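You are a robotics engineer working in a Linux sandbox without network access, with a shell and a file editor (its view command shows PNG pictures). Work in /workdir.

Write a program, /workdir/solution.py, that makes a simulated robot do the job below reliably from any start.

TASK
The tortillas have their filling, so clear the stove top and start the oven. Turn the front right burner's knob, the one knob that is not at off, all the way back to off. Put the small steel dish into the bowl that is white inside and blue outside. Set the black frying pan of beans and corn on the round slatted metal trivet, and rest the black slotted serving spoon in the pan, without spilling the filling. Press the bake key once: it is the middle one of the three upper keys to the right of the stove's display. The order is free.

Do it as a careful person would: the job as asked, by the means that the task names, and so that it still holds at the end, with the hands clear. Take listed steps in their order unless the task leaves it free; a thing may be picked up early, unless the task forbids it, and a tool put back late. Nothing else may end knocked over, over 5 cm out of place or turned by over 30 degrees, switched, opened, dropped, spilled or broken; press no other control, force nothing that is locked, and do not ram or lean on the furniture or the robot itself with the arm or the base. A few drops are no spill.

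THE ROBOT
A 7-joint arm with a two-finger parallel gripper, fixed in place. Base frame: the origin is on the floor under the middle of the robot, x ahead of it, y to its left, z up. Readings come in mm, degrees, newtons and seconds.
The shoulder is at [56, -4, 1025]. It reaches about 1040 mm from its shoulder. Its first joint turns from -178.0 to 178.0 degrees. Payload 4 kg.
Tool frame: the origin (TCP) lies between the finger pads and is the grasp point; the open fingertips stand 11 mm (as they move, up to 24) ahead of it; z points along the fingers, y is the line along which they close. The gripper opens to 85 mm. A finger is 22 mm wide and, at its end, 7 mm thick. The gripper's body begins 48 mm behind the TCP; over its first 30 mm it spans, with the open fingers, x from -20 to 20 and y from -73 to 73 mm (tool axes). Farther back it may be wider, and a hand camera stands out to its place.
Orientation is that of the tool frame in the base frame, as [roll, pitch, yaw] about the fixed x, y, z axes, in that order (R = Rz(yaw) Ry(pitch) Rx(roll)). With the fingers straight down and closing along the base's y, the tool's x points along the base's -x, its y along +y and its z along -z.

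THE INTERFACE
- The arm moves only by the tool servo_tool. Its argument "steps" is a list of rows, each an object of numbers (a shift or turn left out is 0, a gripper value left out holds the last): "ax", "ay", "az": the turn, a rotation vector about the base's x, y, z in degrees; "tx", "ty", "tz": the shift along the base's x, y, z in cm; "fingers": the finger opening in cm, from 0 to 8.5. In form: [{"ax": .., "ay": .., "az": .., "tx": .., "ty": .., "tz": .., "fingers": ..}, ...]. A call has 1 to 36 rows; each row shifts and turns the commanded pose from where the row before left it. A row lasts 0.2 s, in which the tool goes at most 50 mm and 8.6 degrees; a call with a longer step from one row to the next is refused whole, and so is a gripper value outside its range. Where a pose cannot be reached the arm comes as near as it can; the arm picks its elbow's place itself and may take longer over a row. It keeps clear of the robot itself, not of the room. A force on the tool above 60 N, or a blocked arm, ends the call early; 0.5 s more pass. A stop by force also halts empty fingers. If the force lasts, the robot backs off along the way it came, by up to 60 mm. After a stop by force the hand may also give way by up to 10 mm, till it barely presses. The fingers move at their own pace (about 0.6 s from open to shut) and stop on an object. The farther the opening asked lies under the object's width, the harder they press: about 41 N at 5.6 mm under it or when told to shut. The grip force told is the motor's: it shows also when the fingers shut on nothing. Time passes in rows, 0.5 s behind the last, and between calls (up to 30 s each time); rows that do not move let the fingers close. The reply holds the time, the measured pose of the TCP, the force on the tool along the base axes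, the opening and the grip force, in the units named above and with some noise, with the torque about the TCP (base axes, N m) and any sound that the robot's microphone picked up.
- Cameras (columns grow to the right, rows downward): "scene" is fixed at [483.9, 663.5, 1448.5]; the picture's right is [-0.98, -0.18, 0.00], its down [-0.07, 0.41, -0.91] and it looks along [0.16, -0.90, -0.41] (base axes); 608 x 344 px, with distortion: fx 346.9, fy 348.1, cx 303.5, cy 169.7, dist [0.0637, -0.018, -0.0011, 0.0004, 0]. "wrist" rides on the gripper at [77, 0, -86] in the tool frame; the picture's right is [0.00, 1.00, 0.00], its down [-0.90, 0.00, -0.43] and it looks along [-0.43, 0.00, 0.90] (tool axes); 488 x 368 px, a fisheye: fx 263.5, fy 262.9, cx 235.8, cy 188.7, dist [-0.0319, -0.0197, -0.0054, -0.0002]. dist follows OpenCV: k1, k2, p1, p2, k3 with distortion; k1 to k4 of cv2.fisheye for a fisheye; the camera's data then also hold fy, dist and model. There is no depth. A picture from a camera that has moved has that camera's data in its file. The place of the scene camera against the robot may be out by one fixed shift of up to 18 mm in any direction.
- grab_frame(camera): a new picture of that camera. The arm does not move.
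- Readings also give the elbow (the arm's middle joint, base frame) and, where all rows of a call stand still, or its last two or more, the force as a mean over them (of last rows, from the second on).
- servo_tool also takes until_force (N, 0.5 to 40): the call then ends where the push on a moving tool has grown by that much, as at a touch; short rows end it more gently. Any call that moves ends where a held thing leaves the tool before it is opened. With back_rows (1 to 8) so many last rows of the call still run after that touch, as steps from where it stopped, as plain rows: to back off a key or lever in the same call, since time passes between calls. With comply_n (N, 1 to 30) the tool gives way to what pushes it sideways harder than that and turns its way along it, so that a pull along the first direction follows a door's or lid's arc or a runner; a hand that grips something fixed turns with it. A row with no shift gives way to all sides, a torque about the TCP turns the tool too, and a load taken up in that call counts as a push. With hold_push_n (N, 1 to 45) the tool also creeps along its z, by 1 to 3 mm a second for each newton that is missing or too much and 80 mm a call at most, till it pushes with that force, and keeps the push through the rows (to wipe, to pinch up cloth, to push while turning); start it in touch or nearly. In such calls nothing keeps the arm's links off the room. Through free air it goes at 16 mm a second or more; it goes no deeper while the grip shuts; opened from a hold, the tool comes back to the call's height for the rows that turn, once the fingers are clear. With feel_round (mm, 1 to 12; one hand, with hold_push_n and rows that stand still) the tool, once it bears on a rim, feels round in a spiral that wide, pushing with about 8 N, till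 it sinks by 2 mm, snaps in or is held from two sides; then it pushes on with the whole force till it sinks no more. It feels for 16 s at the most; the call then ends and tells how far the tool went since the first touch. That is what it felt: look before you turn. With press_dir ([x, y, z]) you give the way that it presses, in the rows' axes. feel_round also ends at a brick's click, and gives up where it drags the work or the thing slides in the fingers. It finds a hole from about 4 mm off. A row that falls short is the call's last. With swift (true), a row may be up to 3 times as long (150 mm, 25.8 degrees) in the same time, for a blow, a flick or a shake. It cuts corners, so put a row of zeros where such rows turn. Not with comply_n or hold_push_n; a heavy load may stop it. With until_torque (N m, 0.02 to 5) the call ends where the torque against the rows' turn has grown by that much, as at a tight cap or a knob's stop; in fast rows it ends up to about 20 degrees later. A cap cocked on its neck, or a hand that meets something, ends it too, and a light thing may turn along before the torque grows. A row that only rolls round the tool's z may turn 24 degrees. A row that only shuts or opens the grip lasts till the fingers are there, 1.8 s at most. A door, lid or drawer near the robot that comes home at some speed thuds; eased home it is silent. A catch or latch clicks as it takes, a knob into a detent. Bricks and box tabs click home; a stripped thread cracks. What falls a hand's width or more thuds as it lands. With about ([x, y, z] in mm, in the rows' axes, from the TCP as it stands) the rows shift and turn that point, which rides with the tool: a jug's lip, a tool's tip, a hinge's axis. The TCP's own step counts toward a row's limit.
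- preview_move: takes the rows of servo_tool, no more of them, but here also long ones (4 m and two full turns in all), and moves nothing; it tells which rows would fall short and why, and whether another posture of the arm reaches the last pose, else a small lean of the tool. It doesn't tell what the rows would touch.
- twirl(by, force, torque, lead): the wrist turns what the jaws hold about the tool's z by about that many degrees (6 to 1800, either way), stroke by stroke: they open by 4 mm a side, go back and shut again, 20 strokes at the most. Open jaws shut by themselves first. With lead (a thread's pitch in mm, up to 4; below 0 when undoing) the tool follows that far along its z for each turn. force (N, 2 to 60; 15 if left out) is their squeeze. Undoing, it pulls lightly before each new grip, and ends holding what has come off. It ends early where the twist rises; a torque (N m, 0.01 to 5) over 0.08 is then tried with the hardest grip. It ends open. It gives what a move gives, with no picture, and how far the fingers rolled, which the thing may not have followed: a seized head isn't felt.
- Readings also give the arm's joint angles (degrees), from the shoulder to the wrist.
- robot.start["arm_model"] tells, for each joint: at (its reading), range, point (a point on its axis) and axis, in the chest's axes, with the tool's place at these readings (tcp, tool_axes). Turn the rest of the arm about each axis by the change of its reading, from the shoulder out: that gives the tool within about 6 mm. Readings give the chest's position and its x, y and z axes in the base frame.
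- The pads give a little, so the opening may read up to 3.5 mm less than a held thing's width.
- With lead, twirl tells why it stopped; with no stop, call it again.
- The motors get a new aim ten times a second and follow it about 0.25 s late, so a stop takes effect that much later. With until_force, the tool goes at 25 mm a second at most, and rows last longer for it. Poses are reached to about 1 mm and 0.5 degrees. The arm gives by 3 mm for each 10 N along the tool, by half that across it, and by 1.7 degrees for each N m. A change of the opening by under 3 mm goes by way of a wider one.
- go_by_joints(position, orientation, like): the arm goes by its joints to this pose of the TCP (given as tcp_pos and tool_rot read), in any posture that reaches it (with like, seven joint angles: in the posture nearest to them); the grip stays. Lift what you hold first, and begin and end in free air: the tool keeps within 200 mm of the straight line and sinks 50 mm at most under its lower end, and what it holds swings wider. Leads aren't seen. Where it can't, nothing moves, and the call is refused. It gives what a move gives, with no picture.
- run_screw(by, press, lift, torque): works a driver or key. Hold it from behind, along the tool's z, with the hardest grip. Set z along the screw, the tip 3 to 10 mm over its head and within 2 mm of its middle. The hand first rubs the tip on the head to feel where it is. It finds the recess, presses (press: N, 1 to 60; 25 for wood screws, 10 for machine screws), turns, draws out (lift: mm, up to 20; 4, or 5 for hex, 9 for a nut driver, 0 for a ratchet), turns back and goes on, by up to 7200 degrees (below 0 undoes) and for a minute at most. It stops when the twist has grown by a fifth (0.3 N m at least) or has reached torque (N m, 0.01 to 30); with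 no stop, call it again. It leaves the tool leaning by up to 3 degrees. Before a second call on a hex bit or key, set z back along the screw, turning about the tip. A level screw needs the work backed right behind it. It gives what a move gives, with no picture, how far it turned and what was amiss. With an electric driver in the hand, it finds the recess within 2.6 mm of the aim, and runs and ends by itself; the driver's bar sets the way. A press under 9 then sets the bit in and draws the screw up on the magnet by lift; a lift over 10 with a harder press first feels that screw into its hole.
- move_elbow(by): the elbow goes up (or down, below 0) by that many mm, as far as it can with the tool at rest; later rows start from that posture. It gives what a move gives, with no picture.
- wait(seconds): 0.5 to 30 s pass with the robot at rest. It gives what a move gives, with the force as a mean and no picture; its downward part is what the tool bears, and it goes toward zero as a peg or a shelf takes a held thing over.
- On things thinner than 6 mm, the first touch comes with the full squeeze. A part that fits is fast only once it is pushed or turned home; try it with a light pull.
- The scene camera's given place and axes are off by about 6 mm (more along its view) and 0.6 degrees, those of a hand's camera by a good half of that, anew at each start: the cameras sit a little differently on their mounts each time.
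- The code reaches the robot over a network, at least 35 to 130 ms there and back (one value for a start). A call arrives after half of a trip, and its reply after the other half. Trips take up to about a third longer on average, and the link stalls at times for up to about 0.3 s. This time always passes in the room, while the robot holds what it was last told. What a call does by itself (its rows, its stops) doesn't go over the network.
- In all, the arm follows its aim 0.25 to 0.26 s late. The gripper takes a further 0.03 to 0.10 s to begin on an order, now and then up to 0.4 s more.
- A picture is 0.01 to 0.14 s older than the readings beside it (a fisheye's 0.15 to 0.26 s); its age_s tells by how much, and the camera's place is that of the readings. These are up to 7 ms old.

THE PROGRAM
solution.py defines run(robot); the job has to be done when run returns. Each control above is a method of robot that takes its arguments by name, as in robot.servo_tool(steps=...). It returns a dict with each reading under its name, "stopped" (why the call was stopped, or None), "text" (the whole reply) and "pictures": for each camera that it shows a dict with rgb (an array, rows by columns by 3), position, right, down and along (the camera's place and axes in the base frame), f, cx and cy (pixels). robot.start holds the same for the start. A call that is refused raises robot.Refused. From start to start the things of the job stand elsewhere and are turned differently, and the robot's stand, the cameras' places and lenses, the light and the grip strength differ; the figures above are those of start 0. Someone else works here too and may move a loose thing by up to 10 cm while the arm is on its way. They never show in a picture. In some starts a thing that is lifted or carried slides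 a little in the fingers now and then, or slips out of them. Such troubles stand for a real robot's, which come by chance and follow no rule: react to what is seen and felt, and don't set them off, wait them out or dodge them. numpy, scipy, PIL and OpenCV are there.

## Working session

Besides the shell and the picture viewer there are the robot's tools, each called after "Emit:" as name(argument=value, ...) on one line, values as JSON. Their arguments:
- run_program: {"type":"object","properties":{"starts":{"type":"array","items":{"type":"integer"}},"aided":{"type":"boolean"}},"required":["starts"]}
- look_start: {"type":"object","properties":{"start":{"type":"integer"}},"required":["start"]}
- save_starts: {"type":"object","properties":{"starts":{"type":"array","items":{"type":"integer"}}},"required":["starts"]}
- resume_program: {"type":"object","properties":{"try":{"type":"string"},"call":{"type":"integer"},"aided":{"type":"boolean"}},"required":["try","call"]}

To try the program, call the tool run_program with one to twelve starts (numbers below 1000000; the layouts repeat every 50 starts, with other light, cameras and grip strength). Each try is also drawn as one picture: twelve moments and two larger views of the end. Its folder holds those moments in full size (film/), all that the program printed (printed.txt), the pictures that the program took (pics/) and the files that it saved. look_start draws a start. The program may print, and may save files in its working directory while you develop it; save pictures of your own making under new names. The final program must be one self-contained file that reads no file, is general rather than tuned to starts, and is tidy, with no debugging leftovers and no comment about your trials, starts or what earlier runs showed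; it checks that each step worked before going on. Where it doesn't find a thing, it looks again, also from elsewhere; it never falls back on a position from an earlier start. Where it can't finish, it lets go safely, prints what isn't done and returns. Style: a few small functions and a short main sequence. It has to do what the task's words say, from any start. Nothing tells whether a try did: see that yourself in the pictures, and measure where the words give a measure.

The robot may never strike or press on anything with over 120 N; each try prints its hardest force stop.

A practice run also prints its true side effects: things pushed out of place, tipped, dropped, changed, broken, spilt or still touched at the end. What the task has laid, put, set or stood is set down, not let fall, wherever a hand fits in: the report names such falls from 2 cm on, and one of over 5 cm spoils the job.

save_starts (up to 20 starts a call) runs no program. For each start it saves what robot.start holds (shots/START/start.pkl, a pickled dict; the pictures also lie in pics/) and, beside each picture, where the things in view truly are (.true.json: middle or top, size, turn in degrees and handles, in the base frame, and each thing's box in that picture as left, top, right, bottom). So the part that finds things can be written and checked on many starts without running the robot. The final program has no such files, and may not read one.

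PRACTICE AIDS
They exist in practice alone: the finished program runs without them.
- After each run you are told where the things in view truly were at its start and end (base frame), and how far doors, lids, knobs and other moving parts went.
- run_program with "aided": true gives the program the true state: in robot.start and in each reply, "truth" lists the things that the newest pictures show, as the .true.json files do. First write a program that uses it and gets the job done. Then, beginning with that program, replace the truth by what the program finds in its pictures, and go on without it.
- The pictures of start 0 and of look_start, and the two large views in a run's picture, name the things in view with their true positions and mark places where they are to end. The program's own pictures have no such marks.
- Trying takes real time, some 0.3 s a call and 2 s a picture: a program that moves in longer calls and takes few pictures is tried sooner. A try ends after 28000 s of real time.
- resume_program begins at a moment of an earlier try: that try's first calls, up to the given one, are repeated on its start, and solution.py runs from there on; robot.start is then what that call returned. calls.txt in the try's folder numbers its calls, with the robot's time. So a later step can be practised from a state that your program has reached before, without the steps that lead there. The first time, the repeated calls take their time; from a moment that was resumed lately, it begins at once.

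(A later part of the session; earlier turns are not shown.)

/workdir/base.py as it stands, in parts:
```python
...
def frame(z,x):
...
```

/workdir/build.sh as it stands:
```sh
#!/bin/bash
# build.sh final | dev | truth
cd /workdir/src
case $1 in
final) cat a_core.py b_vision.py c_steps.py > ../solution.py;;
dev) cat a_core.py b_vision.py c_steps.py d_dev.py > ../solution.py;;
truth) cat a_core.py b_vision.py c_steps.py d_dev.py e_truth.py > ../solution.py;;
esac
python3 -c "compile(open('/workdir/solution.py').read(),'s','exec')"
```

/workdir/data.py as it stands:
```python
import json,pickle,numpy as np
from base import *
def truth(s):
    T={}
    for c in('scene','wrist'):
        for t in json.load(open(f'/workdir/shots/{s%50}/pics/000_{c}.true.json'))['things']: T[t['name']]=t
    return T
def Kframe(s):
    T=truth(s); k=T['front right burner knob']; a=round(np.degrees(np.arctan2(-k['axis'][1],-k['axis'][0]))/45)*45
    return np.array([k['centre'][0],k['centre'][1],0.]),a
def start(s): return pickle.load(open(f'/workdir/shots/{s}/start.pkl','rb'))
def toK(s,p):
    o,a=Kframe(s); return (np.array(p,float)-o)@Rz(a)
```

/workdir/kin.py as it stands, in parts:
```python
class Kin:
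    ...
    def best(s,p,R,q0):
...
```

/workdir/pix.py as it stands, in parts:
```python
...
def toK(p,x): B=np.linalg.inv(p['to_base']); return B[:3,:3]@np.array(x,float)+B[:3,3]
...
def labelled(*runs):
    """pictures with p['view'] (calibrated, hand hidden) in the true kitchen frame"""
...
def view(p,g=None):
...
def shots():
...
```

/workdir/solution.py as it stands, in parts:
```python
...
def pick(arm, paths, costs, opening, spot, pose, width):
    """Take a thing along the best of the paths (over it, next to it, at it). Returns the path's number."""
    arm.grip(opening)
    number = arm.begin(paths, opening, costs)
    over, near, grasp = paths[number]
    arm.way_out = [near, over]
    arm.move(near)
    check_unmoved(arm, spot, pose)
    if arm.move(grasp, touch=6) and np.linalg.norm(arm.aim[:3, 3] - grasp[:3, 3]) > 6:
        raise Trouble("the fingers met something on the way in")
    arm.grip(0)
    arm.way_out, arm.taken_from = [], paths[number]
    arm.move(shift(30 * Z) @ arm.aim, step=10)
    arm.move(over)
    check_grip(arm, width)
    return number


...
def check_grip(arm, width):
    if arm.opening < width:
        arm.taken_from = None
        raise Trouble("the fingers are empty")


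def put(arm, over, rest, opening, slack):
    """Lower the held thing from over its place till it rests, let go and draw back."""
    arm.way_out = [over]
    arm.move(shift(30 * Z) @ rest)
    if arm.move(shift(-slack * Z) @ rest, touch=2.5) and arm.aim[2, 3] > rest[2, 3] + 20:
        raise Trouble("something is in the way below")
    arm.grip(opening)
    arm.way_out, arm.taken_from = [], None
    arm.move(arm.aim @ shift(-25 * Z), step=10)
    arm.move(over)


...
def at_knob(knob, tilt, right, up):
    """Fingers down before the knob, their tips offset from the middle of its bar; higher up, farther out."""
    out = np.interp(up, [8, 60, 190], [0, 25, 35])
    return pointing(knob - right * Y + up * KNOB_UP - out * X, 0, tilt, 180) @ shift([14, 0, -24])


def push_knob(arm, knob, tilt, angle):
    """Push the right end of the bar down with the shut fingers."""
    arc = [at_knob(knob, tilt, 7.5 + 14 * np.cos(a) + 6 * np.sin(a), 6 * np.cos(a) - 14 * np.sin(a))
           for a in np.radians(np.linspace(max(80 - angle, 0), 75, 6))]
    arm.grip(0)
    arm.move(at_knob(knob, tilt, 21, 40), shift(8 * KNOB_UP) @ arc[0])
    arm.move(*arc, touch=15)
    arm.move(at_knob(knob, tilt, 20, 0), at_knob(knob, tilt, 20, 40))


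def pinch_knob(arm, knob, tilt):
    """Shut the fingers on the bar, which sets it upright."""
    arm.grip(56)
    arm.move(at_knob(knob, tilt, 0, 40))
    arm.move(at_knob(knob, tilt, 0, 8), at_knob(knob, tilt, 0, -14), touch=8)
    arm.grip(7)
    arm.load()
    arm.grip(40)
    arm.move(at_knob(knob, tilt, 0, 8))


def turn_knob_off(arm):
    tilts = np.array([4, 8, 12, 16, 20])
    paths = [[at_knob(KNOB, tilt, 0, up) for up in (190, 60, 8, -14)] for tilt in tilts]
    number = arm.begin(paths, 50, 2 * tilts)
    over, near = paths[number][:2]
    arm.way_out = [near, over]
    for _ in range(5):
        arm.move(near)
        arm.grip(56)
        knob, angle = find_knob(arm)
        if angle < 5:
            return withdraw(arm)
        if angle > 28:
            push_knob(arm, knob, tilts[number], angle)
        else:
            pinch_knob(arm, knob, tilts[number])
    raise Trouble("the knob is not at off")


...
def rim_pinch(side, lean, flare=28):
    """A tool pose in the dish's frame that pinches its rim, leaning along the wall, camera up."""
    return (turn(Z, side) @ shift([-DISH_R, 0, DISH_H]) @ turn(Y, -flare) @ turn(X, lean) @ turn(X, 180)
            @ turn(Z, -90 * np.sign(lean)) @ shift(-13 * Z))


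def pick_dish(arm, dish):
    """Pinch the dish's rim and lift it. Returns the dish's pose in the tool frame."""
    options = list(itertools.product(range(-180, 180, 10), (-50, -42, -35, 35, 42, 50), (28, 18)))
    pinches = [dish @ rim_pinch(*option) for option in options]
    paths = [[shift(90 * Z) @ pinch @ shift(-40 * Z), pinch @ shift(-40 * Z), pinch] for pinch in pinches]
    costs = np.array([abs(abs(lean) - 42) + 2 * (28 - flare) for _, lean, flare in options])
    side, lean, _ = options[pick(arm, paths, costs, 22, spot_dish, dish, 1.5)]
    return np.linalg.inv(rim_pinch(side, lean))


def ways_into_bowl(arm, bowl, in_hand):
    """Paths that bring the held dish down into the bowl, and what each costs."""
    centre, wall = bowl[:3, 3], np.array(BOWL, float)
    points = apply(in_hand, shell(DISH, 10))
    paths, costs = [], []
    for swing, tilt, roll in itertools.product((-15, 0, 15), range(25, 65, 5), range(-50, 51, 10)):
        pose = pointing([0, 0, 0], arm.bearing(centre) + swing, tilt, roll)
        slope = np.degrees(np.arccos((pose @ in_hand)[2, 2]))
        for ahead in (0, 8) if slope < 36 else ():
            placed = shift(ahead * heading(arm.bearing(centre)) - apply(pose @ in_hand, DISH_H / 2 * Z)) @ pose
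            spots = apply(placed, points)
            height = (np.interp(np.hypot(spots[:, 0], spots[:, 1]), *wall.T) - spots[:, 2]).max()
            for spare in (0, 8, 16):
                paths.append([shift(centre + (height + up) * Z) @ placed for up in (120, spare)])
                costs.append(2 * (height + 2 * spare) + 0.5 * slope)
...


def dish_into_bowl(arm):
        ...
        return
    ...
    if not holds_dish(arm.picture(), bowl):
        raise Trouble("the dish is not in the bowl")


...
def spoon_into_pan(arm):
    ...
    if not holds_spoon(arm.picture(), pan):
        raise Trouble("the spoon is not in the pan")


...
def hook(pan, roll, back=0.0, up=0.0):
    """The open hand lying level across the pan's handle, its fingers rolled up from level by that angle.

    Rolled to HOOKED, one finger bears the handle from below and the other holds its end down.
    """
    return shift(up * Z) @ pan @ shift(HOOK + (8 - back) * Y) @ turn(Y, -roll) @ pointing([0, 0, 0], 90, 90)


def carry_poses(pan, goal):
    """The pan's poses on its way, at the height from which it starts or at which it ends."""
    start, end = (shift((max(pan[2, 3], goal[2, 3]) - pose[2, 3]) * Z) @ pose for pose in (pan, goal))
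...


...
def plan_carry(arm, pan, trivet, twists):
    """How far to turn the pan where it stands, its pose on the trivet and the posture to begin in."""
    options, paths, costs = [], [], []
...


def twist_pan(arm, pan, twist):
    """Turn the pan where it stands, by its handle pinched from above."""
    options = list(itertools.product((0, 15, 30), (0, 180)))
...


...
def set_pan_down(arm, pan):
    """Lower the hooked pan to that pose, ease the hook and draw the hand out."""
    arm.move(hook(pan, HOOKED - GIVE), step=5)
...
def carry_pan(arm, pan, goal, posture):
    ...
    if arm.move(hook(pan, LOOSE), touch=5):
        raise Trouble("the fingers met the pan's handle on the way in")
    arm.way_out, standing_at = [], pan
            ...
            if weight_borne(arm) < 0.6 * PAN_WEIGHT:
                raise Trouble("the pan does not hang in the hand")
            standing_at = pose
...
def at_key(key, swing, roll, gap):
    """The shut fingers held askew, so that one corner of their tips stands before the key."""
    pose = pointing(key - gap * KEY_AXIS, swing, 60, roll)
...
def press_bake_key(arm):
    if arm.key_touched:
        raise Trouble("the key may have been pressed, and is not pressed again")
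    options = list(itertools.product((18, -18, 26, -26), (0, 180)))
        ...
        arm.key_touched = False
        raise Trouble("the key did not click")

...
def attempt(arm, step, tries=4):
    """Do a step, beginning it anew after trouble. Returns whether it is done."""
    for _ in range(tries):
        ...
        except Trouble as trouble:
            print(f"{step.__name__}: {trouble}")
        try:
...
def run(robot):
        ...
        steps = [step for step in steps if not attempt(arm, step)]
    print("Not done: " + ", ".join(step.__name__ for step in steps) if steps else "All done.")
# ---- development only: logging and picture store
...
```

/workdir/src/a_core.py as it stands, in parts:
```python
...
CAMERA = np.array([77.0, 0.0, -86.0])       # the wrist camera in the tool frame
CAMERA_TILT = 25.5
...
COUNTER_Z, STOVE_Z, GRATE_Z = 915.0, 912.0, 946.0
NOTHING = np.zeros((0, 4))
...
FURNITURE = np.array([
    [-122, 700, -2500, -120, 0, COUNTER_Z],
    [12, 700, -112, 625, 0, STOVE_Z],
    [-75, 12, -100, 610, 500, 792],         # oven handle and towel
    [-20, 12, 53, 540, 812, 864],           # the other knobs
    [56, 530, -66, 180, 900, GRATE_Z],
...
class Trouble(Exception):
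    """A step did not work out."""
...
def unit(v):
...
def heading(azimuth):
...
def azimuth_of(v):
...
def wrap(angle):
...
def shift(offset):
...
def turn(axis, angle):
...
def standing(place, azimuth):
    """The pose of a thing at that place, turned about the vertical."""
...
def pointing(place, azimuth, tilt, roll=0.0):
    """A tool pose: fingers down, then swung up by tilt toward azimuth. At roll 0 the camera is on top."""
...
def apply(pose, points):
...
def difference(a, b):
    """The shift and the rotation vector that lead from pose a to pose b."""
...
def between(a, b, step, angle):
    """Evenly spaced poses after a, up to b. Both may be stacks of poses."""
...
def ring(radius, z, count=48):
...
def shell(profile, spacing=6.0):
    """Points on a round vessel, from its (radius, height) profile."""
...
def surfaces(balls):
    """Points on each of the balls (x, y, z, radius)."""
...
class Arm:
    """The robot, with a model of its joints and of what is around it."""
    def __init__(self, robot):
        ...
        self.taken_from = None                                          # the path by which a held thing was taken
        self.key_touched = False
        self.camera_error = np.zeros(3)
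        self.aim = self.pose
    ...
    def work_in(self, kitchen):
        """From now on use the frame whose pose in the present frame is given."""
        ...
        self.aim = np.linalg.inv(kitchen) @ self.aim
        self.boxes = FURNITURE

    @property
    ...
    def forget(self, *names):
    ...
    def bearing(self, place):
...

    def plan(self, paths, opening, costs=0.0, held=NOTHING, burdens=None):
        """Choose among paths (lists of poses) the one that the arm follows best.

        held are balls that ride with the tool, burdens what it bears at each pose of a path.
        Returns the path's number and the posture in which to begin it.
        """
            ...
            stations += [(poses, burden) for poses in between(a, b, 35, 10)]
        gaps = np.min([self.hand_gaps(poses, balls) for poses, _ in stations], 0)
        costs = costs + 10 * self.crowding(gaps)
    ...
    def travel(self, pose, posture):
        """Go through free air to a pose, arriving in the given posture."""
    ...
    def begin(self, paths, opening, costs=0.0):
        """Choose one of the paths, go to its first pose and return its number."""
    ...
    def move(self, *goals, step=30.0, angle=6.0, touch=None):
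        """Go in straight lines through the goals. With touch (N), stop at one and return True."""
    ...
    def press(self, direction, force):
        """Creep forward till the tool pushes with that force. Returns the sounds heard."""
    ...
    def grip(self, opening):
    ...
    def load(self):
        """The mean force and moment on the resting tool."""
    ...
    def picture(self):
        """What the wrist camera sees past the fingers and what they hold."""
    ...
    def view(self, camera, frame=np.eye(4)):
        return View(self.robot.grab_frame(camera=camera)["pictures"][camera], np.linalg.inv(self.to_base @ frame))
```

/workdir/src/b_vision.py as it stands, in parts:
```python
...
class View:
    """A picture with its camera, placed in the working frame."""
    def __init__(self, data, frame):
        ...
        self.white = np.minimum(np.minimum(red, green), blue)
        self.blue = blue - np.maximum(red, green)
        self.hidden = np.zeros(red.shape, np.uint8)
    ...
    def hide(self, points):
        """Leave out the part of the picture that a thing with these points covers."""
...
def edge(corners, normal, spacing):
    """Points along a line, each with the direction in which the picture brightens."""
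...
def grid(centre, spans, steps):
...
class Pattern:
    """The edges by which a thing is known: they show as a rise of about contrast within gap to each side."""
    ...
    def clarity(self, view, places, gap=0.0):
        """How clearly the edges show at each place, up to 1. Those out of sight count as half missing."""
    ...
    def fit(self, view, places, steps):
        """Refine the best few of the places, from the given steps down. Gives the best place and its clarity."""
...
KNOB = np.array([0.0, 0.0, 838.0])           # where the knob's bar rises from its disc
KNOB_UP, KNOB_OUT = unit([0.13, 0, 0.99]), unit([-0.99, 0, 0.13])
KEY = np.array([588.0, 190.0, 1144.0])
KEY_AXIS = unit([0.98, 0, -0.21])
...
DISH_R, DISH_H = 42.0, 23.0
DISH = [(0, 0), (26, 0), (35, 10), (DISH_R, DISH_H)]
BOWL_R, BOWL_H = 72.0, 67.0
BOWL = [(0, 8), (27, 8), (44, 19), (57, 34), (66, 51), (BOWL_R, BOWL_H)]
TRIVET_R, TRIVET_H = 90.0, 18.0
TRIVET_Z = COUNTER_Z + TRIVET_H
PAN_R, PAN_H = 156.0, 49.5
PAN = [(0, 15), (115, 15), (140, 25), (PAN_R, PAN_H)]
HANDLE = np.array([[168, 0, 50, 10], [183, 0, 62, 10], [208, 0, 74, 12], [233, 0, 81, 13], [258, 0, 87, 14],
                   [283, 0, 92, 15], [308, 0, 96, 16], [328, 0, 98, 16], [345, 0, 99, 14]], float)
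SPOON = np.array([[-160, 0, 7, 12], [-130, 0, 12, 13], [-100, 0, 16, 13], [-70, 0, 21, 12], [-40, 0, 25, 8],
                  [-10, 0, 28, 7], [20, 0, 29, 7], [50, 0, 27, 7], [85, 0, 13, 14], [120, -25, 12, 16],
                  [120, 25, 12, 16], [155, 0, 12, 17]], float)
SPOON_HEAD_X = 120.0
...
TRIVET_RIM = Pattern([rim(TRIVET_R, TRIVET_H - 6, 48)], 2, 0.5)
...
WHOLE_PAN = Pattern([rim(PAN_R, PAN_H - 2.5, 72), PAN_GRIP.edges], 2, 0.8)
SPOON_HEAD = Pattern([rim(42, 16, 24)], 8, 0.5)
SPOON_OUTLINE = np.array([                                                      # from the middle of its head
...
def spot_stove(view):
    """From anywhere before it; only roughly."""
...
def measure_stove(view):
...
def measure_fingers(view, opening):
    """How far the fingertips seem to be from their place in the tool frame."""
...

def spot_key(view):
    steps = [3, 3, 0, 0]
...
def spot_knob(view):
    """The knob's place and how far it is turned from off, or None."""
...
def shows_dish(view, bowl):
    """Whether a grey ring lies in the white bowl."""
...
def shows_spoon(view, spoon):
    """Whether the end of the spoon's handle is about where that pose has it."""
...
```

View /tmp/a.png

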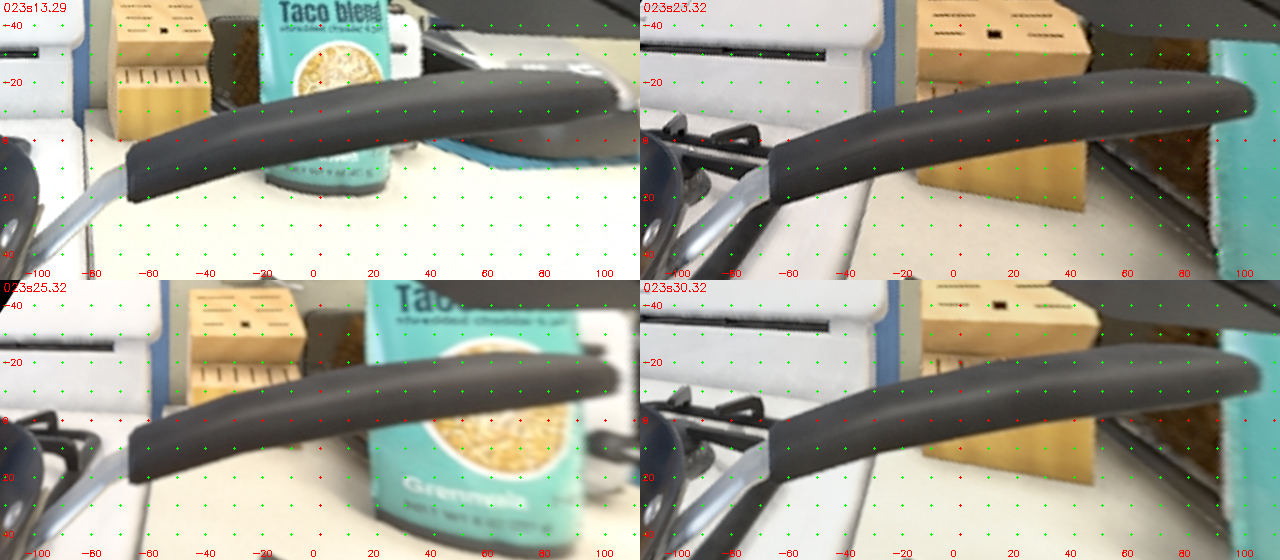

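```bash
cd /workdir && python3 - <<'E'
B='src/b_vision.py'
s=open(B).read()
s=s.replace('''        self.blue = blue''','''        self.light = np.maximum(np.maximum(red, green), blue)
        self.blue = blue''')
s=s.replace('''SPOON_HEAD = Pattern''','''GRIP_FROM_SIDE = Pattern([edge([[195, 0, 77], [210, 0, 84], [240, 0, 93], [280, 0, 100], [320, 0, 104]], Z, 10),
                          edge([[195, 0, 59], [230, 0, 69], [270, 0, 76], [320, 0, 82]], -Z, 10),
                          edge([[193, 0, 62], [193, 0, 72]], -X, 1)], 2.5, 0.4, "light")
SPOON_HEAD = Pattern''')
open(B,'w').write(s)
E
cat > t.py <<'E'
from pix import *
import data
globals().update(G)
def truepan(p):
    t=p['known']['frying pan']; c=toK(p,t['centre']); a=t['yaw']-azimuth_of(p['to_base'][:3,0]); return standing(apply(standing(c,a),[-98,0,-53]),a-5.5)
seen=set()
def test(v,pan):
    st=[2,2,2,0]
    return GRIP_FROM_SIDE.clarity(v,grid([*pan[:3,3],azimuth_of(pan[:3,0])],[8,8,4,0],st)).max()
for p in labelled('016','022','023'):
    r=p['id'].split('.')[0]
    if p['cam']=='wrist' and 'carry_pan' in p['where'] and r not in seen:
        seen.add(r); v=view(p); T=truepan(p)
        st=[3,3,0,0]; pl,sc=GRIP_FROM_SIDE.fit(v,grid([*T[:3,3],azimuth_of(T[:3,0])],[30,30,0,0],st),st)
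        print(r,pl[:2]-T[:2,3],'%.2f %.2f'%(sc,test(v,T)),'moved',[round(float(test(v,T@shift(30*heading(a)))),2) for a in range(0,360,45)],max(round(float(test(v,T@shift(d*heading(a)))),2) for a in range(0,360,15) for d in(45,60,80,100)))
E
OMP_NUM_THREADS=1 timeout 500 python3 t.py 2>&1 | grep -v -i warn
```

```text
016s3 [-3.9 -0.2] 0.86 0.87 moved [0.58, 0.61, 0.17, 0.18, 0.45, 0.55, 0.47, 0.4] 0.59
016s7 [-1.7 -2.2] 0.83 0.86 moved [0.56, 0.6, 0.17, 0.18, 0.51, 0.69, 0.47, 0.42] 0.58
022s13 [-4.1  1.1] 0.83 0.86 moved [0.58, 0.61, 0.33, 0.32, 0.5, 0.67, 0.39, 0.36] 0.6
022s15 [-6.   1.5] 0.86 0.87 moved [0.56, 0.55, 0.31, 0.28, 0.47, 0.69, 0.44, 0.42] 0.54
022s6 [-1.7  0. ] 0.85 0.86 moved [0.57, 0.62, 0.23, 0.25, 0.5, 0.64, 0.45, 0.43] 0.55
023s13 [0.6 0.2] 0.83 0.86 moved [0.59, 0.6, 0.27, 0.24, 0.52, 0.65, 0.46, 0.42] 0.56
023s23 [0.  0.2] 0.88 0.89 moved [0.56, 0.61, 0.29, 0.21, 0.43, 0.5, 0.56, 0.49] 0.67
023s25 [-3.8 -1.9] 0.89 0.91 moved [0.62, 0.66, 0.36, 0.04, 0.7, 0.64, 0.54, 0.35] 0.62
023s30 [ 1.5 -0.6] 0.89 0.90 moved [0.53, 0.56, 0.45, 0.2, 0.41, 0.51, 0.56, 0.46] 0.64
```

```bash
cd /workdir && cat > t.py <<'E'
from pix import *
import data
globals().update(G)
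D=[];C=[];names=set()
for p in shots():
    T=p['known']; names|=set(T)
    b=T.get('leftover bowl') or T.get('cereal bowl')
    if b: D.append((round(np.linalg.norm(toK(p,T['trivet']['centre'])[:2]-toK(p,b.get('centre',b.get('top')))[:2])),p['s']))
    v=View(p['data'],np.linalg.inv(p['to_base']@p['tcp'])); C.append([*v.position,*v.axes[2]*100,p['data']['f'],*p['data']['rgb'].shape[:2]])
print(sorted(D)); print(np.min(C,0),np.max(C,0)); print(names)
E
OMP_NUM_THREADS=1 timeout 500 python3 t.py; sed -n 1,12p runs/023_start13/calls.txt | cut -c1-200; ls runs/023_start13
```

```text
[(208, 9), (248, 34), (251, 26), (277, 1), (277, 11), (298, 33), (301, 36), (305, 10), (309, 19), (313, 5), (319, 17), (327, 8), (336, 15), (346, 18), (360, 12), (369, 20), (370, 37), (405, 28), (428, 14), (430, 21), (529, 2), (532, 7), (556, 30)]
[ 75.7  -0.5 -85.7 -43.2  -0.3  90.2 263.5 368.  488. ] [ 77.6   0.6 -82.6 -42.8   0.2  90.4 263.5 368.  488. ]
{'top drawer', 'small steel dish', 'front left burner knob', 'leftover bowl', 'front tortilla', 'right grate', 'front right burner knob', 'black slotted spoon', 'back right burner cap', 'bake key', 'purple knitted towel', 'frying pan', 'trivet', 'left grate', 'back right burner knob', 'baking sheet', 'back tortilla', 'back left burner knob'}
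1 1.6 s servo_tool
2 4.5 s go_by_joints
3 6.8 s go_by_joints
4 8.5 s servo_tool
5 9.5 s servo_tool
6 9.6 s grab_frame
7 10.9 s servo_tool
8 12.1 s servo_tool
9 14.0 s servo_tool
10 15.3 s servo_tool
11 16.1 s servo_tool
12 17.4 s servo_tool
calls.txt
film
film.png
log.txt
pics
pics.pkl
printed.txt
solution.py
```

```bash
cd /workdir && cat > src/c_steps.py <<'E'


# ---------------------------------------------------------------- looking for things

# For each thing: how it is spotted, from how far and at what slant, and the places to look over.
SEARCHES = {
    "pan": (spot_pan, 380, 0, [[170, 0], [30, -350], [100, -600]]),
    "bowl": (spot_bowl, 300, 40, [[80, -620], [100, -820], [100, -380]]),
    "dish": (spot_dish, 250, 0, [[400, 250], [170, 240], [200, -130], [100, -400], [100, -650]]),
    "spoon": (spot_spoon, 330, 0, [[200, -470], [60, -350], [150, -700], [300, 150]]),
    "trivet": (spot_trivet, 300, 0, [[30, -370], [60, -600], [200, -280]]),
}


def face(arm, place, distance, slant=0, swing=0):
    """Turn the wrist camera on a place, as nearly from that distance and slant as the arm allows."""
    sight = turn(Y, 8 - CAMERA_TILT)[:3, 2]
    options = list(itertools.product((1, 0.85, 1.2), (-25, 0, 25), range(0, 61, 10), (0, 180)))
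    poses = [pointing(place, arm.bearing(place) + side, lean + (CAMERA_TILT - 8) * (1 if roll == 0 else -1), roll)
             @ shift(-CAMERA - part * distance * sight) for part, side, lean, roll in options]
    costs = [abs(lean - slant) + 3 * max(slant - lean, 0) + 0.1 * abs(side - swing) + 30 * abs(part - 1)
             for part, side, lean, _ in options]
    arm.begin([[pose] for pose in poses], 85, np.array(costs))


def sighting(arm, name, near, reach):
    """The thing's pose in a new picture, or None."""
    view = arm.picture()
    for other, points in arm.things.items():
        if not other.startswith(name):
            view.hide(points)
    return SEARCHES[name][0](view, near, reach)


def find(arm, name):
    """Look where the thing was last seen, then over the likely places. Gives its pose as seen from close by."""
    _, distance, slant, places = SEARCHES[name]
    looks = [(np.append(place, COUNTER_Z), 1.3 * distance) for place in places]
    if name in arm.seen:
        looks.insert(0, (arm.seen[name][:3, 3], distance))
    for (lean, swing), (place, away) in itertools.product(((0, 0), (20, 25)), looks):
        for _ in range(3):
            face(arm, place + 30 * Z, away, slant + lean, swing)
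            pose = sighting(arm, name, place, 0.9 * away)
            if pose is None:
                break
            if away == distance and np.linalg.norm(pose[:2, 3] - place[:2]) < 30:
                note(arm, name, pose)
                return pose
            place, away = pose[:3, 3], distance
    raise Trouble(f"the {name} is not to be seen")


def note(arm, name, pose):
    """Remember where a thing is, and keep clear of it if it stands tall."""
    arm.seen[name] = pose
    if name == "bowl":
        arm.things["bowl"] = apply(pose, shell(BOWL, 4))
    if name == "pan":
        arm.things["pan"] = apply(pose, shell(PAN, 8))
        arm.things["pan handle"] = apply(pose, np.vstack(surfaces(HANDLE)))
        if arm.spoon_in_pan is not None:
            arm.things["pan spoon"] = apply(pose @ arm.spoon_in_pan, np.vstack(surfaces(SPOON)))


def check_same_place(name, before, now, slack=15):
    if now is not None and np.linalg.norm(now[:2, 3] - before[:2, 3]) > slack:
        raise Trouble(f"the {name} has been moved")


def check_unmoved(arm, name):
    """A last look from where the hand is, just before it gets there."""
    check_same_place(name, arm.seen[name], sighting(arm, name, arm.seen[name][:3, 3], 120))


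# ---------------------------------------------------------------- the kitchen

def find_stove(arm):
    """Look ahead and to both sides till the stove is made out; from then on work in its frame."""
    arm.move(shift(max(1280 - arm.aim[2, 3], 0) * Z) @ arm.aim)
    for tilt, azimuth in itertools.product((20, 5), (0, 30, -30)):
        arm.begin([[pointing(arm.shoulder + reach * heading(azimuth) + 300 * Z, azimuth, tilt, 180)]
                   for reach in (220, 270)], 85, np.array([0, 5]))
        stove = spot_stove(arm.picture())
        if stove is not None:
            return arm.work_in(stove)
    raise Trouble("the stove is not to be seen")


def calibrate_camera(arm):
    """Tell how the wrist camera sits on its mount, from the fingertips seen against the counter."""
    find(arm, "pan")
    arm.grip(50)
    errors = []
    for y, slant in ((-450, 0), (-550, 20), (-650, 20), (-350, 0), (-750, 40), (-250, 0)):
        face(arm, [100, y, COUNTER_Z], 280, slant)
        fingers = measure_fingers(arm.view("wrist", arm.pose), arm.opening)
        if fingers is not None:
            errors.append(-fingers[:3, 3])
        if len(errors) == 3:
            break
    if not errors:
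        raise Trouble("the fingertips are not to be seen")
    arm.camera_error = np.median(errors, 0)


def survey_kitchen(arm):
    for slant, y in itertools.product((10, 30), (0, -100, 100)):
        face(arm, [150, y, STOVE_Z], 500, slant)
        stove = measure_stove(arm.picture())
        if stove is not None:
            return arm.work_in(stove)
    raise Trouble("the edges of the stove are not to be seen")


# ---------------------------------------------------------------- taking and putting

def pick(arm, name, paths, costs, opening):
    """Take a thing along the best of the paths (over it, next to it, at it). Returns the path's number."""
    arm.grip(opening)
    number = arm.begin(paths, opening, costs)
    over, near, grasp = paths[number]
    arm.way_out = [near, over]
    if arm.move(near, touch=6):
        raise Trouble("the fingers met something on the way down")
    check_unmoved(arm, name)
    if arm.move(grasp, touch=6) and np.linalg.norm(arm.aim[:3, 3] - grasp[:3, 3]) > 6:
        raise Trouble("the fingers met something on the way in")
    arm.grip(0)
    arm.way_out, arm.taken_from = [], paths[number]
    arm.move(shift(30 * Z) @ arm.aim, step=10)
    arm.move(over)
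    check_grip(arm)
    return number


def riding(in_hand, balls):
    """A held thing's balls in the tool frame."""
    return np.c_[apply(in_hand, balls[:, :3]), balls[:, 3]]


def check_grip(arm):
    if arm.opening < 1.5:
        arm.taken_from, arm.held = None, NOTHING
        raise Trouble("the fingers are empty")


def put(arm, over, rest, opening, slack, early=20):
    """Lower the held thing from over its place till it rests, let go and draw back."""
    arm.way_out = [over]
    if arm.move(shift(-slack * Z) @ rest, touch=2.5) and arm.aim[2, 3] > rest[2, 3] + early:
        raise Trouble("something is in the way below")
    arm.grip(opening)
    arm.way_out, arm.taken_from, arm.held = [], None, NOTHING
    arm.move(arm.aim @ shift(-25 * Z), step=10)
    arm.move(over)


def withdraw(arm):
    """Get the hand into free air, and put back what it still holds."""
    way, arm.way_out = arm.way_out, []
    arm.move(*way)
    if arm.taken_from is not None and arm.opening > 1.5:
        over, _, grasp = arm.taken_from
        arm.held = NOTHING if arm.held is None else arm.held
        arm.travel(over, arm.plan([[over, grasp]], arm.opening)[1])
        put(arm, over, grasp, arm.opening + 15, 3, np.inf)
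    arm.taken_from, arm.held = None, NOTHING


# ---------------------------------------------------------------- the knob

def at_knob(knob, tilt, right, up):
    """Fingers down before the knob, their tips offset from the middle of its bar; higher up, farther out."""
    out = np.interp(up, [8, 60, 190], [0, 25, 35])
    return pointing(knob - right * Y + up * KNOB_UP - out * X, 0, tilt, 180) @ shift([14, 0, -24])


def find_knob(arm, tilt):
    """The knob's place and how far it is turned from off."""
    arm.move(at_knob(KNOB, tilt, 0, 60))
    arm.grip(56)
    for right, up in ((0, 60), (0, 45), (10, 80), (-10, 80)):
        arm.move(at_knob(KNOB, tilt, right, up))
        found = spot_knob(arm.picture())
        if found is not None:
            return found
    raise Trouble("the knob is not to be seen")


def push_knob(arm, knob, tilt, angle):
    """Push the right end of the bar down with the shut fingers."""
    arc = [at_knob(knob, tilt, 7.5 + 14 * np.cos(a) + 6 * np.sin(a), 6 * np.cos(a) - 14 * np.sin(a))
           for a in np.radians(np.linspace(max(80 - angle, 0), 75, 6))]
    arm.grip(0)
    arm.move(at_knob(knob, tilt, 21, 40), shift(8 * KNOB_UP) @ arc[0])
    arm.move(*arc, touch=15)
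    arm.move(at_knob(knob, tilt, 20, 0), at_knob(knob, tilt, 20, 40))


def pinch_knob(arm, knob, tilt):
    """Shut the fingers on the bar, which sets it upright."""
    arm.move(at_knob(knob, tilt, 0, 40))
    arm.move(at_knob(knob, tilt, 0, 8), at_knob(knob, tilt, 0, -14), touch=8)
    arm.grip(7)
    arm.load()
    arm.grip(40)
    arm.move(at_knob(knob, tilt, 0, 8))


def turn_knob_off(arm):
    find(arm, "pan")
    tilts = np.array([4, 8, 12, 16, 20])
    paths = [[at_knob(KNOB, tilt, 0, up) for up in (190, 60, 8, -14)] for tilt in tilts]
    number = arm.begin(paths, 50, 2 * tilts)
    arm.way_out, tilt, pinched = paths[number][1::-1], tilts[number], False
    for _ in range(6):
        knob, angle = find_knob(arm, tilt)
        if pinched and angle < 7:
            return withdraw(arm)
        pinched = angle < 28
        if pinched:
            pinch_knob(arm, knob, tilt)
        else:
            push_knob(arm, knob, tilt, angle)
    raise Trouble("the knob is not at off")


# ---------------------------------------------------------------- the dish

def rim_pinch(side, lean, flare=28):
    """A tool pose in the dish's frame that pinches its rim, leaning along the wall, camera up."""
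    return (turn(Z, side) @ shift([-DISH_R, 0, DISH_H]) @ turn(Y, -flare) @ turn(X, lean) @ turn(X, 180)
            @ turn(Z, -90 * np.sign(lean)) @ shift(-13 * Z))


def pick_dish(arm, dish):
    """Pinch the dish's rim and lift it. Returns the dish's pose in the tool frame."""
    options = list(itertools.product(range(-180, 180, 10), (-50, -42, -35, 35, 42, 50), (28, 18)))
    pinches = [dish @ rim_pinch(*option) for option in options]
    paths = [[shift(90 * Z) @ pinch @ shift(-40 * Z), pinch @ shift(-40 * Z), pinch] for pinch in pinches]
    costs = np.array([abs(abs(lean) - 42) + 2 * (28 - flare) for _, lean, flare in options])
    side, lean, _ = options[pick(arm, "dish", paths, costs, 22)]
    in_hand = np.linalg.inv(rim_pinch(side, lean))
    arm.held = riding(in_hand, np.c_[ring(DISH_R - 12, DISH_H / 2, 8), np.full(8, 16)])
    return in_hand


def ways_into_bowl(arm, bowl, in_hand):
    """Paths that bring the held dish down into the bowl, and what each costs."""
    centre, wall = bowl[:3, 3], np.array(BOWL, float)
    points = apply(in_hand, shell(DISH, 10))
    paths, costs = [], []
    for swing, tilt, roll in itertools.product((-15, 0, 15), range(25, 65, 5), range(-50, 51, 10)):
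        pose = pointing([0, 0, 0], arm.bearing(centre) + swing, tilt, roll)
        slope = np.degrees(np.arccos((pose @ in_hand)[2, 2]))
        for ahead in (0, 8) if slope < 36 else ():
            centred = shift(ahead * heading(arm.bearing(centre)) - apply(pose @ in_hand, DISH_H / 2 * Z)) @ pose
            spots = apply(centred, points)
            height = (np.interp(np.hypot(spots[:, 0], spots[:, 1]), *wall.T) - spots[:, 2]).max()
            for spare in (0, 8, 16):
                paths.append([shift(centre + (height + up) * Z) @ centred for up in (120, spare)])
                costs.append(2 * (height + 2 * spare) + 0.5 * slope)
    return paths, np.array(costs)


def dish_is_in_bowl(arm):
    bowl = find(arm, "bowl")
    face(arm, bowl[:3, 3] + 30 * Z, 280)
    return shows_dish(arm.picture(), bowl)


def dish_into_bowl(arm):
    if dish_is_in_bowl(arm):
        return
    find(arm, "pan")
    in_hand = pick_dish(arm, find(arm, "dish"))
    paths, costs = ways_into_bowl(arm, find(arm, "bowl"), in_hand)
    number, posture = arm.plan(paths, 10, costs)
    over, rest = paths[number]
    arm.travel(over, posture)
    check_grip(arm)
    check_unmoved(arm, "bowl")
    put(arm, over, rest, 16, 4)
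    if not dish_is_in_bowl(arm):
        raise Trouble("the dish is not in the bowl")


# ---------------------------------------------------------------- the spoon

SPOON_GRIP = np.array([-10.0, 0.0, 28.0])                                       # where it balances
SPOON_AT_REST = shift([35, 0, 22]) @ turn(Y, 4) @ shift(-SPOON_HEAD_X * X)      # head on the filling, handle on the rim


def pick_spoon(arm, spoon):
    """Pinch the spoon's shaft and lift it. Returns its pose in the tool frame."""
    options = list(itertools.product(range(-50, 51, 10), range(-40, 41, 8), (0, 180)))
    pinches = [spoon @ shift(SPOON_GRIP) @ turn(X, across) @ pointing([0, 0, 0], 0, along, roll) @ shift(-14 * Z)
               for along, across, roll in options]
    paths = [[shift(70 * Z) @ pinch @ shift(-70 * Z), pinch @ shift(-50 * Z), pinch] for pinch in pinches]
    costs = np.array([0.3 * abs(along) + 1.5 * abs(across) for along, across, _ in options])
    in_hand = np.linalg.inv(pinches[pick(arm, "spoon", paths, costs, 36)]) @ spoon
    arm.held = riding(in_hand, SPOON)
    return in_hand


def spoon_is_in_pan(arm):
    """Whether its handle sticks out over the rim where it was laid."""
    pan = find(arm, "pan")
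    if arm.spoon_in_pan is not None:
        spoon = pan @ arm.spoon_in_pan
        for slant, swing in ((0, 0), (30, 25), (30, -25)):
            face(arm, apply(spoon, SPOON[1, :3]), 280, slant, swing)
            if shows_spoon(arm.picture(), spoon):
                return True
    return False


def spoon_into_pan(arm):
    if spoon_is_in_pan(arm):
        return
    in_hand = pick_spoon(arm, find(arm, "spoon"))
    arm.spoon_in_pan = None
    arm.forget("pan spoon")
    pan, sides = find(arm, "pan"), np.arange(-30, 76, 15)
    rests = [pan @ turn(Z, side) @ SPOON_AT_REST @ np.linalg.inv(in_hand) for side in sides]
    number, posture = arm.plan([[shift(130 * Z) @ rest, rest] for rest in rests], 25, 0.5 * np.abs(sides - 45))
    over = shift(130 * Z) @ rests[number]
    arm.travel(over, posture)
    check_grip(arm)
    check_unmoved(arm, "pan")
    put(arm, over, rests[number], 30, 10, 25)
    arm.spoon_in_pan = turn(Z, sides[number]) @ SPOON_AT_REST
    if not spoon_is_in_pan(arm):
        raise Trouble("the spoon is not in the pan")


# ---------------------------------------------------------------- the pan

HOOK = np.array([257.0, 0.0, 87.0])          # where the handle is held
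HOOKED, LOOSE = 37.0, 62.0                   # rolls of the hand at which it bears the handle and is free of it
GIVE = 5.5                                   # how far the wrist rolls back under the load
PAN_MIDDLE, PAN_WEIGHT = np.array([38.0, 0.0, 25.0]), 16.0


def hook(pan, roll, back=0.0, up=0.0):
    """The open hand lying level across the pan's handle, its fingers rolled up from level by that angle.

    The pan is too heavy for a pinch. Rolled to HOOKED, one finger bears the handle from below and
    the other holds its end down.
    """
    return shift(up * Z) @ pan @ shift(HOOK + (8 - back) * Y) @ turn(Y, -roll) @ pointing([0, 0, 0], 90, 90)


def carry_poses(pan, goal):
    """The pan's poses on its way, at the height from which it starts or at which it ends."""
    start, end = (shift((max(pan[2, 3], goal[2, 3]) - pose[2, 3]) * Z) @ pose for pose in (pan, goal))
    return [start] + between(start, end, np.linalg.norm(end[:3, 3] - start[:3, 3]) / 5.5 + 1e-3, 361)


def carry_path(pan, goal):
    return ([hook(pan, LOOSE, 45, 90), hook(pan, LOOSE, 45), hook(pan, LOOSE)]
            + [hook(pose, HOOKED, up=35) for pose in carry_poses(pan, goal)]
            + [hook(goal, HOOKED), hook(goal, LOOSE), hook(goal, LOOSE, 42), hook(goal, LOOSE, 42, 90)])


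def on_trivet(arm, handle):
    """The pan's pose on the trivet with its handle toward that azimuth, its rim clear of the bowl."""
    centre = arm.seen["trivet"][:3, 3] - 8 * heading(handle)
    if "bowl" in arm.seen:
        away = centre - arm.seen["bowl"][:3, 3]
        centre = centre + np.clip(PAN_R + BOWL_R + 6 - np.linalg.norm(away), 0, 30) * unit(away)
    return standing(centre + TRIVET_H * Z, handle)


def plan_carry(arm, pan, twists):
    """How far to turn the pan where it stands, its pose on the trivet and the posture to begin in."""
    options, paths, costs = [], [], []
    for twist, handle in itertools.product(twists, range(-170, -60, 5)):
        goal = on_trivet(arm, handle)
        overhang = max(0, FURNITURE[0, 0] - apply(goal, HANDLE[-1, :3])[0])
        options.append((twist, goal))
        paths.append(carry_path(pan @ turn(Z, twist), goal))
        costs.append(abs(twist) + 30 * (twist != 0) + 0.2 * overhang)
    in_hand = np.linalg.inv(hook(np.eye(4), HOOKED))
    burdens = np.outer([0] * 3 + [1] * 8 + [0] * 3, np.append(apply(in_hand, PAN_MIDDLE), PAN_WEIGHT))
    arm.forget("pan", "pan handle", "pan spoon")
    try:
        number, posture = arm.plan(paths, 85, np.array(costs), riding(in_hand, HANDLE[-2:]), burdens)
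    finally:
        note(arm, "pan", pan)
    return *options[number], posture


def twist_pan(arm, pan, twist):
    """Turn the pan where it stands, by its handle pinched from above."""
    options = list(itertools.product((0, 15, 30), (0, 180)))
    paths = []
    for tilt, roll in options:
        pinch = shift(HOOK) @ pointing([0, 0, 0], 0, tilt, roll) @ shift(-8 * Z)
        arc = [pan @ turn(Z, part) @ pinch for part in np.linspace(0, twist, 7)]
        paths.append([shift(90 * Z) @ arc[0]] + arc + [shift(90 * Z) @ arc[-1]])
    arm.grip(65)
    arm.forget("pan handle")
    try:
        number, posture = arm.plan(paths, 65, np.array([tilt for tilt, _ in options]))
    finally:
        note(arm, "pan", pan)
    path = paths[number]
    arm.travel(path[0], posture)
    check_unmoved(arm, "pan")
    try:
        if not arm.move(path[1], touch=6):
            arm.grip(0)
            check_grip(arm)
            arm.move(*path[2:-1], step=10)
    finally:
        arm.grip(65)
        arm.move(shift(90 * Z) @ arm.aim)


def weight_borne(arm):
    return -arm.load()[0][2]


def reach_round_handle(arm, pan, posture):
    arm.grip(85)
    arm.travel(hook(pan, LOOSE, 45, 90), posture)
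    arm.way_out = [hook(pan, LOOSE, 45, 90)]
    if arm.move(hook(pan, LOOSE, 45), touch=5):
        raise Trouble("the hand met something on the way down")
    arm.way_out.insert(0, arm.aim)
    check_same_place("pan", pan, spot_grip(arm.picture(), pan))
    if arm.move(hook(pan, LOOSE), touch=5):
        raise Trouble("the fingers met the pan's handle on the way in")
    arm.way_out = []


def set_pan_down(arm, pan):
    """Lower the hooked pan to that pose, ease the hook and draw the hand out."""
    arm.move(hook(pan, HOOKED - GIVE), step=5)
    arm.move(hook(pan, HOOKED), angle=1)
    arm.move(hook(pan, LOOSE), angle=3)
    for _ in range(3):
        if weight_borne(arm) > 3:
            pan = shift(-6 * Z) @ pan
            arm.move(hook(pan, LOOSE), step=3)
    arm.move(hook(pan, LOOSE, 42), hook(pan, LOOSE, 42, 90), step=15)
    note(arm, "pan", pan)


def carry_pan(arm, pan, goal, posture):
    """Carry the pan to its goal, while the fixed camera watches the trivet. After trouble, bring it back."""
    trivet = arm.seen["trivet"]
    watched = watch_trivet(arm.view("scene"), trivet)
    reach_round_handle(arm, pan, posture)
    rest, way_back = pan, []
    try:
        arm.move(hook(pan, HOOKED), angle=3)
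        arm.move(hook(pan, HOOKED - GIVE, up=8), angle=1)
        for pose in carry_poses(pan, goal):
            arm.move(hook(pose, HOOKED - GIVE, up=38), step=12 if way_back else 6, angle=2)
            way_back.insert(0, arm.aim)
            if weight_borne(arm) < 0.6 * PAN_WEIGHT:
                raise Trouble("the pan does not hang in the hand")
            check_same_place("trivet", trivet if watched is None else watched,
                             watch_trivet(arm.view("scene"), trivet), 70 if watched is None else 25)
        rest, way_back = goal, []
    finally:
        arm.move(*way_back, step=12, angle=2)
        set_pan_down(arm, rest)


def pan_is_on_trivet(arm):
    pan = find(arm, "pan")
    return ("trivet" in arm.seen and pan[2, 3] == TRIVET_Z
            and np.linalg.norm(pan[:2, 3] - on_trivet(arm, azimuth_of(pan[:3, 0]))[:2, 3]) < 25)


def pan_onto_trivet(arm):
    if pan_is_on_trivet(arm):
        return
    find(arm, "trivet")
    twist, goal, posture = plan_carry(arm, arm.seen["pan"], (0, -20, -10, 10, 15, 20, 25, 30, 35, 40))
    if twist:
        twist_pan(arm, arm.seen["pan"], twist)
        find(arm, "pan")
        find(arm, "trivet")
        _, goal, posture = plan_carry(arm, arm.seen["pan"], (0,))
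    carry_pan(arm, arm.seen["pan"], goal, posture)
    if not pan_is_on_trivet(arm):
        raise Trouble("the pan is not on the trivet")


# ---------------------------------------------------------------- the key

def at_key(key, gap, swing, tilt, roll):
    """The shut fingers held askew, so that one corner of their tips stands before the key."""
    pose = pointing(key - gap * KEY_AXIS, swing, tilt, roll)
    return pose @ shift(-np.sign(KEY_AXIS @ pose[:3, :3]) * [10.5, 7, 24])


def find_key(arm, slant):
    arm.grip(50)
    for gap in (45, 70, 100):
        arm.move(at_key(KEY, gap, *slant))
        key = spot_key(arm.picture())
        if key is not None:
            return key[:3, 3]
    raise Trouble("the display is not to be seen")


def press_bake_key(arm):
    if arm.key_touched:
        raise Trouble("the key may have been pressed, and is not pressed again")
    options = list(itertools.product((18, -18, 26, -26), (60, 68), (0, 180)))
    paths = [[at_key(KEY, gap, *slant) for gap in (110, 12, -15)] for slant in options]
    costs = np.array([abs(swing) + tilt + roll / 10 for swing, tilt, roll in options])
    number, posture = arm.plan(paths, 0, costs, touching=1)
    slant = options[number]
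    arm.travel(paths[number][0], posture)
    arm.way_out = paths[number][:1]
    key = find_key(arm, slant)
    arm.grip(0)
    arm.move(at_key(key, 9, *slant))
    arm.key_touched = True
    heard = arm.press(KEY_AXIS, 6)
    arm.key_touched = "click" in heard
    arm.move(at_key(key, 25, *slant))
    withdraw(arm)
    if not arm.key_touched:
        raise Trouble("the key did not click")


# ---------------------------------------------------------------- the job

def attempt(arm, step, tries=4):
    """Do a step, beginning it anew after trouble. Returns whether it is done."""
    for _ in range(tries):
        try:
            withdraw(arm)
            step(arm)
            return True
        except Trouble as trouble:
            print(f"{step.__name__}: {trouble}")
    return False


def run(robot):
    arm = Arm(robot)
    placings = [dish_into_bowl, spoon_into_pan, pan_onto_trivet]
    left = steps = [turn_knob_off, *placings, press_bake_key]
    if all(attempt(arm, step) for step in (find_stove, calibrate_camera, survey_kitchen)):
        left = [step for step in steps if not attempt(arm, step)]
        # Once more: what failed is tried again, and what was placed is checked.
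        left = [step for step in steps if step in left + placings and not attempt(arm, step, 2)]
    attempt(arm, withdraw)
    print("Not done: " + ", ".join(step.__name__ for step in left) if left else "All done.")
E
python3 - <<'E'
def sub(f,a,b):
    s=open(f).read(); assert s.count(a)>=1,(f,a); open(f,'w').write(s.replace(a,b,1))
A='/workdir/src/a_core.py'; B='/workdir/src/b_vision.py'; C='/workdir/src/c_steps.py'
sub(C,"        arm.held = NOTHING if arm.held is None else arm.held\n","")
sub(A,'''        self.key_touched = False
''','''        self.seen = {}                                                  # name: pose when last seen
        self.spoon_in_pan = None                                        # the spoon's pose in the pan's frame
        self.key_touched = False
''')
sub(A,'''        self.boxes = FURNITURE
''','''        self.boxes, self.seen = FURNITURE, {}
''')
sub(A,'''burdens=None):
        """Choose among paths (lists of poses) the one that the arm follows best.

        held are balls that ride with the tool, burdens what it bears at each pose of a path.
''','''burdens=None, touching=0):
        """Choose among paths (lists of poses) the one that the arm follows best.

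        held are balls that ride with the tool, burdens what it bears at each pose of a path.
        The last so many stations as touching tells need only be within reach, not in free air.
''')
sub(A,"for poses, _ in stations], 0)","for poses, _ in stations[:len(stations) - touching]], 0)")
sub(A,'''        return View(self.robot.grab_frame(camera=camera)["pictures"][camera], np.linalg.inv(self.to_base @ frame))''',
'''        return View(self.robot.grab_frame(camera=camera)["pictures"][camera], np.linalg.inv(self.to_base @ frame))''')
sub(B,'''def spot_key(view):''','''def spot_grip(view, pan):
    """Where the pan is, by its handle seen from the side."""
    steps = [4, 4, 0, 0]
    places = grid([*pan[:3, 3], azimuth_of(pan[:3, 0])], [100, 100, 0, 0], steps)
    return pose_if_clear(*GRIP_FROM_SIDE.fit(view, places, steps), 0)


def watch_trivet(view, trivet):
    """Where a distant camera sees the trivet."""
    pixel, steps = np.linalg.norm(view.position - trivet[:3, 3]) / view.data["f"], [8, 8, 0, 0]
    places = grid([*trivet[:3, 3], 0], [140, 140, 0, 0], steps)
    return pose_if_clear(*Pattern([TRIVET_RIM.edges], pixel, 0.5).fit(view, places, steps), 0.5)


def spot_key(view):''')
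E
cat > src/d_dev.py <<'E'


# ---- development only: logging and picture store
import pickle as _pk, sys as _sys
np.set_printoptions(suppress=True, precision=1, linewidth=200)
_LOG=open('log.txt','w'); _PICS=[]; _TRUTH={}; _NEW={}; _R=[]
def _log(*a): print(*a,file=_LOG,flush=True)
def _where():
    f=_sys._getframe(2); n=[]
    while f and f.f_code.co_name not in('run','_run0','attempt'):
        if not f.f_code.co_name.startswith(('_','<')): n.append(f'{f.f_code.co_name}:{f.f_lineno}')
        f=f.f_back
    return '<'.join(n[:7])
def _P(r):
    p=shift(r['tcp_pos']); p[:3,:3]=Rotation.from_euler('xyz',r['tool_rot'],degrees=True).as_matrix(); return p
def _c(t): return np.array(t.get('centre',t.get('top')),float)
class _Rob:
    def __init__(s,r): s._r=r; s.start=r.start; s.Refused=r.Refused; s.n=0; s.arm=None; s._t(r.start); _R.append(s)
    def _t(s,r):
        if r.get('pictures'): _NEW.clear()
        for t in r.get('truth') or []:
            o=_TRUTH.get(t['name'])
            if o and s.arm and np.linalg.norm(_c(o)-_c(t))>6 and s.arm.taken_from is None and 'carry_pan' not in _where():
                B=np.linalg.inv(s.arm.to_base); _log('## MOVED',t['name'],apply(B,_c(o)),apply(B,_c(t)),o.get('yaw'),t.get('yaw'),t.get('tilt'),'call',s.n)
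            _TRUTH[t['name']]=_NEW[t['name']]=t
    def __getattr__(s,name):
        def call(**k):
            s.n+=1
            try: r=getattr(s._r,name)(**k)
            except s.Refused as e: _log(s.n,name,'REFUSED',e,{a:np.round(b).tolist() for a,b in k.items() if a!='steps'},_where()); raise
            s._t(r); A=s.arm; B=A.to_base
            if name=='grab_frame':
                _PICS.append(dict(n=s.n,where=_where(),cam=k['camera'],data=r['pictures'][k['camera']],to_base=B.copy(),tcp=A.pose,w=A.opening,truth=dict(_NEW) if r.get('truth') else None,known=dict(_TRUTH),err=A.camera_error.copy(),held=A.held,things={a:b[::3] for a,b in A.things.items()},seen=dict(A.seen)))
                _log(s.n,'PIC',len(_PICS)-1,k['camera'],np.array(r['tcp_pos'])-A.reading['tcp_pos'] if 'tcp_pos' in r else '',_where())
            elif 'tcp_pos' in r:
                known={'stopped','text','clock','tcp_pos','tool_rot','force','moment','gripper_width','grasp_force','joint angles','elbow',"joints allow a turn about the tool's z of",'chest position','chest axes','truth','pictures','mean force','stops so far'}
                _log(s.n,name[:5],'t%.0f'%r['clock'],apply(np.linalg.inv(B),r['tcp_pos']),'e',*[v.round(0).astype(int) for v in difference(A.aim,np.linalg.inv(B)@_P(r))] if name=='wait' else '','F',np.array(r['force'])@B[:3,:3],'M',np.round(np.array(r['moment'])@B[:3,:3],2).tolist(),'w',r['gripper_width'],r['grasp_force'],'q',np.round(r['joint angles']).astype(int),(r['stopped'] or '')[:70],{a:b for a,b in r.items() if a not in known and not a.startswith('stopped in')} or '',_where())
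            return r
        return call
def _tinit(s,*a): Exception.__init__(s,*a); _log('## TROUBLE',*a,'call',_R[0].n,_where())
Trouble.__init__=_tinit
_init0=Arm.__init__
def _init(s,robot): robot.arm=s; _init0(s,robot)
Arm.__init__=_init
_NAMES=dict(spot_dish='small steel dish',spot_bowl='leftover bowl',spot_trivet='trivet',watch_trivet='trivet',spot_spoon='black slotted spoon',spot_pan='frying pan',spot_grip='frying pan',spot_key='bake key',spot_stove='front right burner knob',measure_stove='front right burner knob')
def _err(fn,place):
    t=_TRUTH.get(_NAMES.get(fn))
    if not t: return ''
    B=_R[0].arm.to_base; c=apply(np.linalg.inv(B),_c(t)); a0=azimuth_of(B[:3,0]); az=place[3]
    if 'stove' in fn: az=round(azimuth_of(-np.array(t['axis']))/45)*45-a0
    if fn=='spot_spoon': az=azimuth_of(c-apply(np.linalg.inv(B),t['handles'][0]))
    if t['name']=='frying pan': a=t['yaw']-a0; c=apply(standing(c,a),[-98,0,-53]); az=a-5.5
    return 'err %.1f %.1f %.1f'%(*(place[:2]-c[:2]),wrap(place[3]-az))
_pic0=pose_if_clear
def pose_if_clear(place,score,least):
    fn=_sys._getframe(1).f_code.co_name
    _log('#S',fn,'pic',len(_PICS)-1,'%.2f'%score,'ok' if score>least else 'NO',*['%.1f'%v for v in place],_err(fn,place)); return _pic0(place,score,least)
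def _wrap(fn):
    f0=globals()[fn]
    def _f(*a):
        r=f0(*a); _log('#S',fn,'pic',len(_PICS)-1,r,*([_TRUTH.get('front right burner knob',{}).get('now')] if 'knob' in fn else [])); return r
    globals()[fn]=_f
for _n in('spot_knob','shows_dish','shows_spoon'): _wrap(_n)
_run0=run
def run(robot):
    try: _run0(_Rob(robot))
    finally: _pk.dump(_PICS,open('pics.pkl','wb'))
E
sed -n '/^def worktop/,/^def turned/p' src/b_vision.py; ./build.sh dev
```

```text
def worktop(near, reach, step, radius=0.0):
    """Places on the stove top and the counter that have room for a thing of that radius."""
    places = grid([*near[:2], 0, 0], [reach, reach, 0, 0], [step, step, 0, 0])
    x, y = places[:, :2].T
    places[:, 2] = np.where(y > -122, STOVE_Z, COUNTER_Z)
    free = (np.hypot(x - near[0], y - near[1]) < reach) & (x > np.where(y > -122, 12, -122)) & (y < 620)
    for box in FURNITURE[(FURNITURE[:, 4] < 950) & (FURNITURE[:, 5] > 950 - 10 * (radius > 0))]:
        free &= (x < box[0] - radius) | (x > box[1] + radius) | (y < box[2] - radius) | (y > box[3] + radius)
    return places[free]


def turned(places, step):
```

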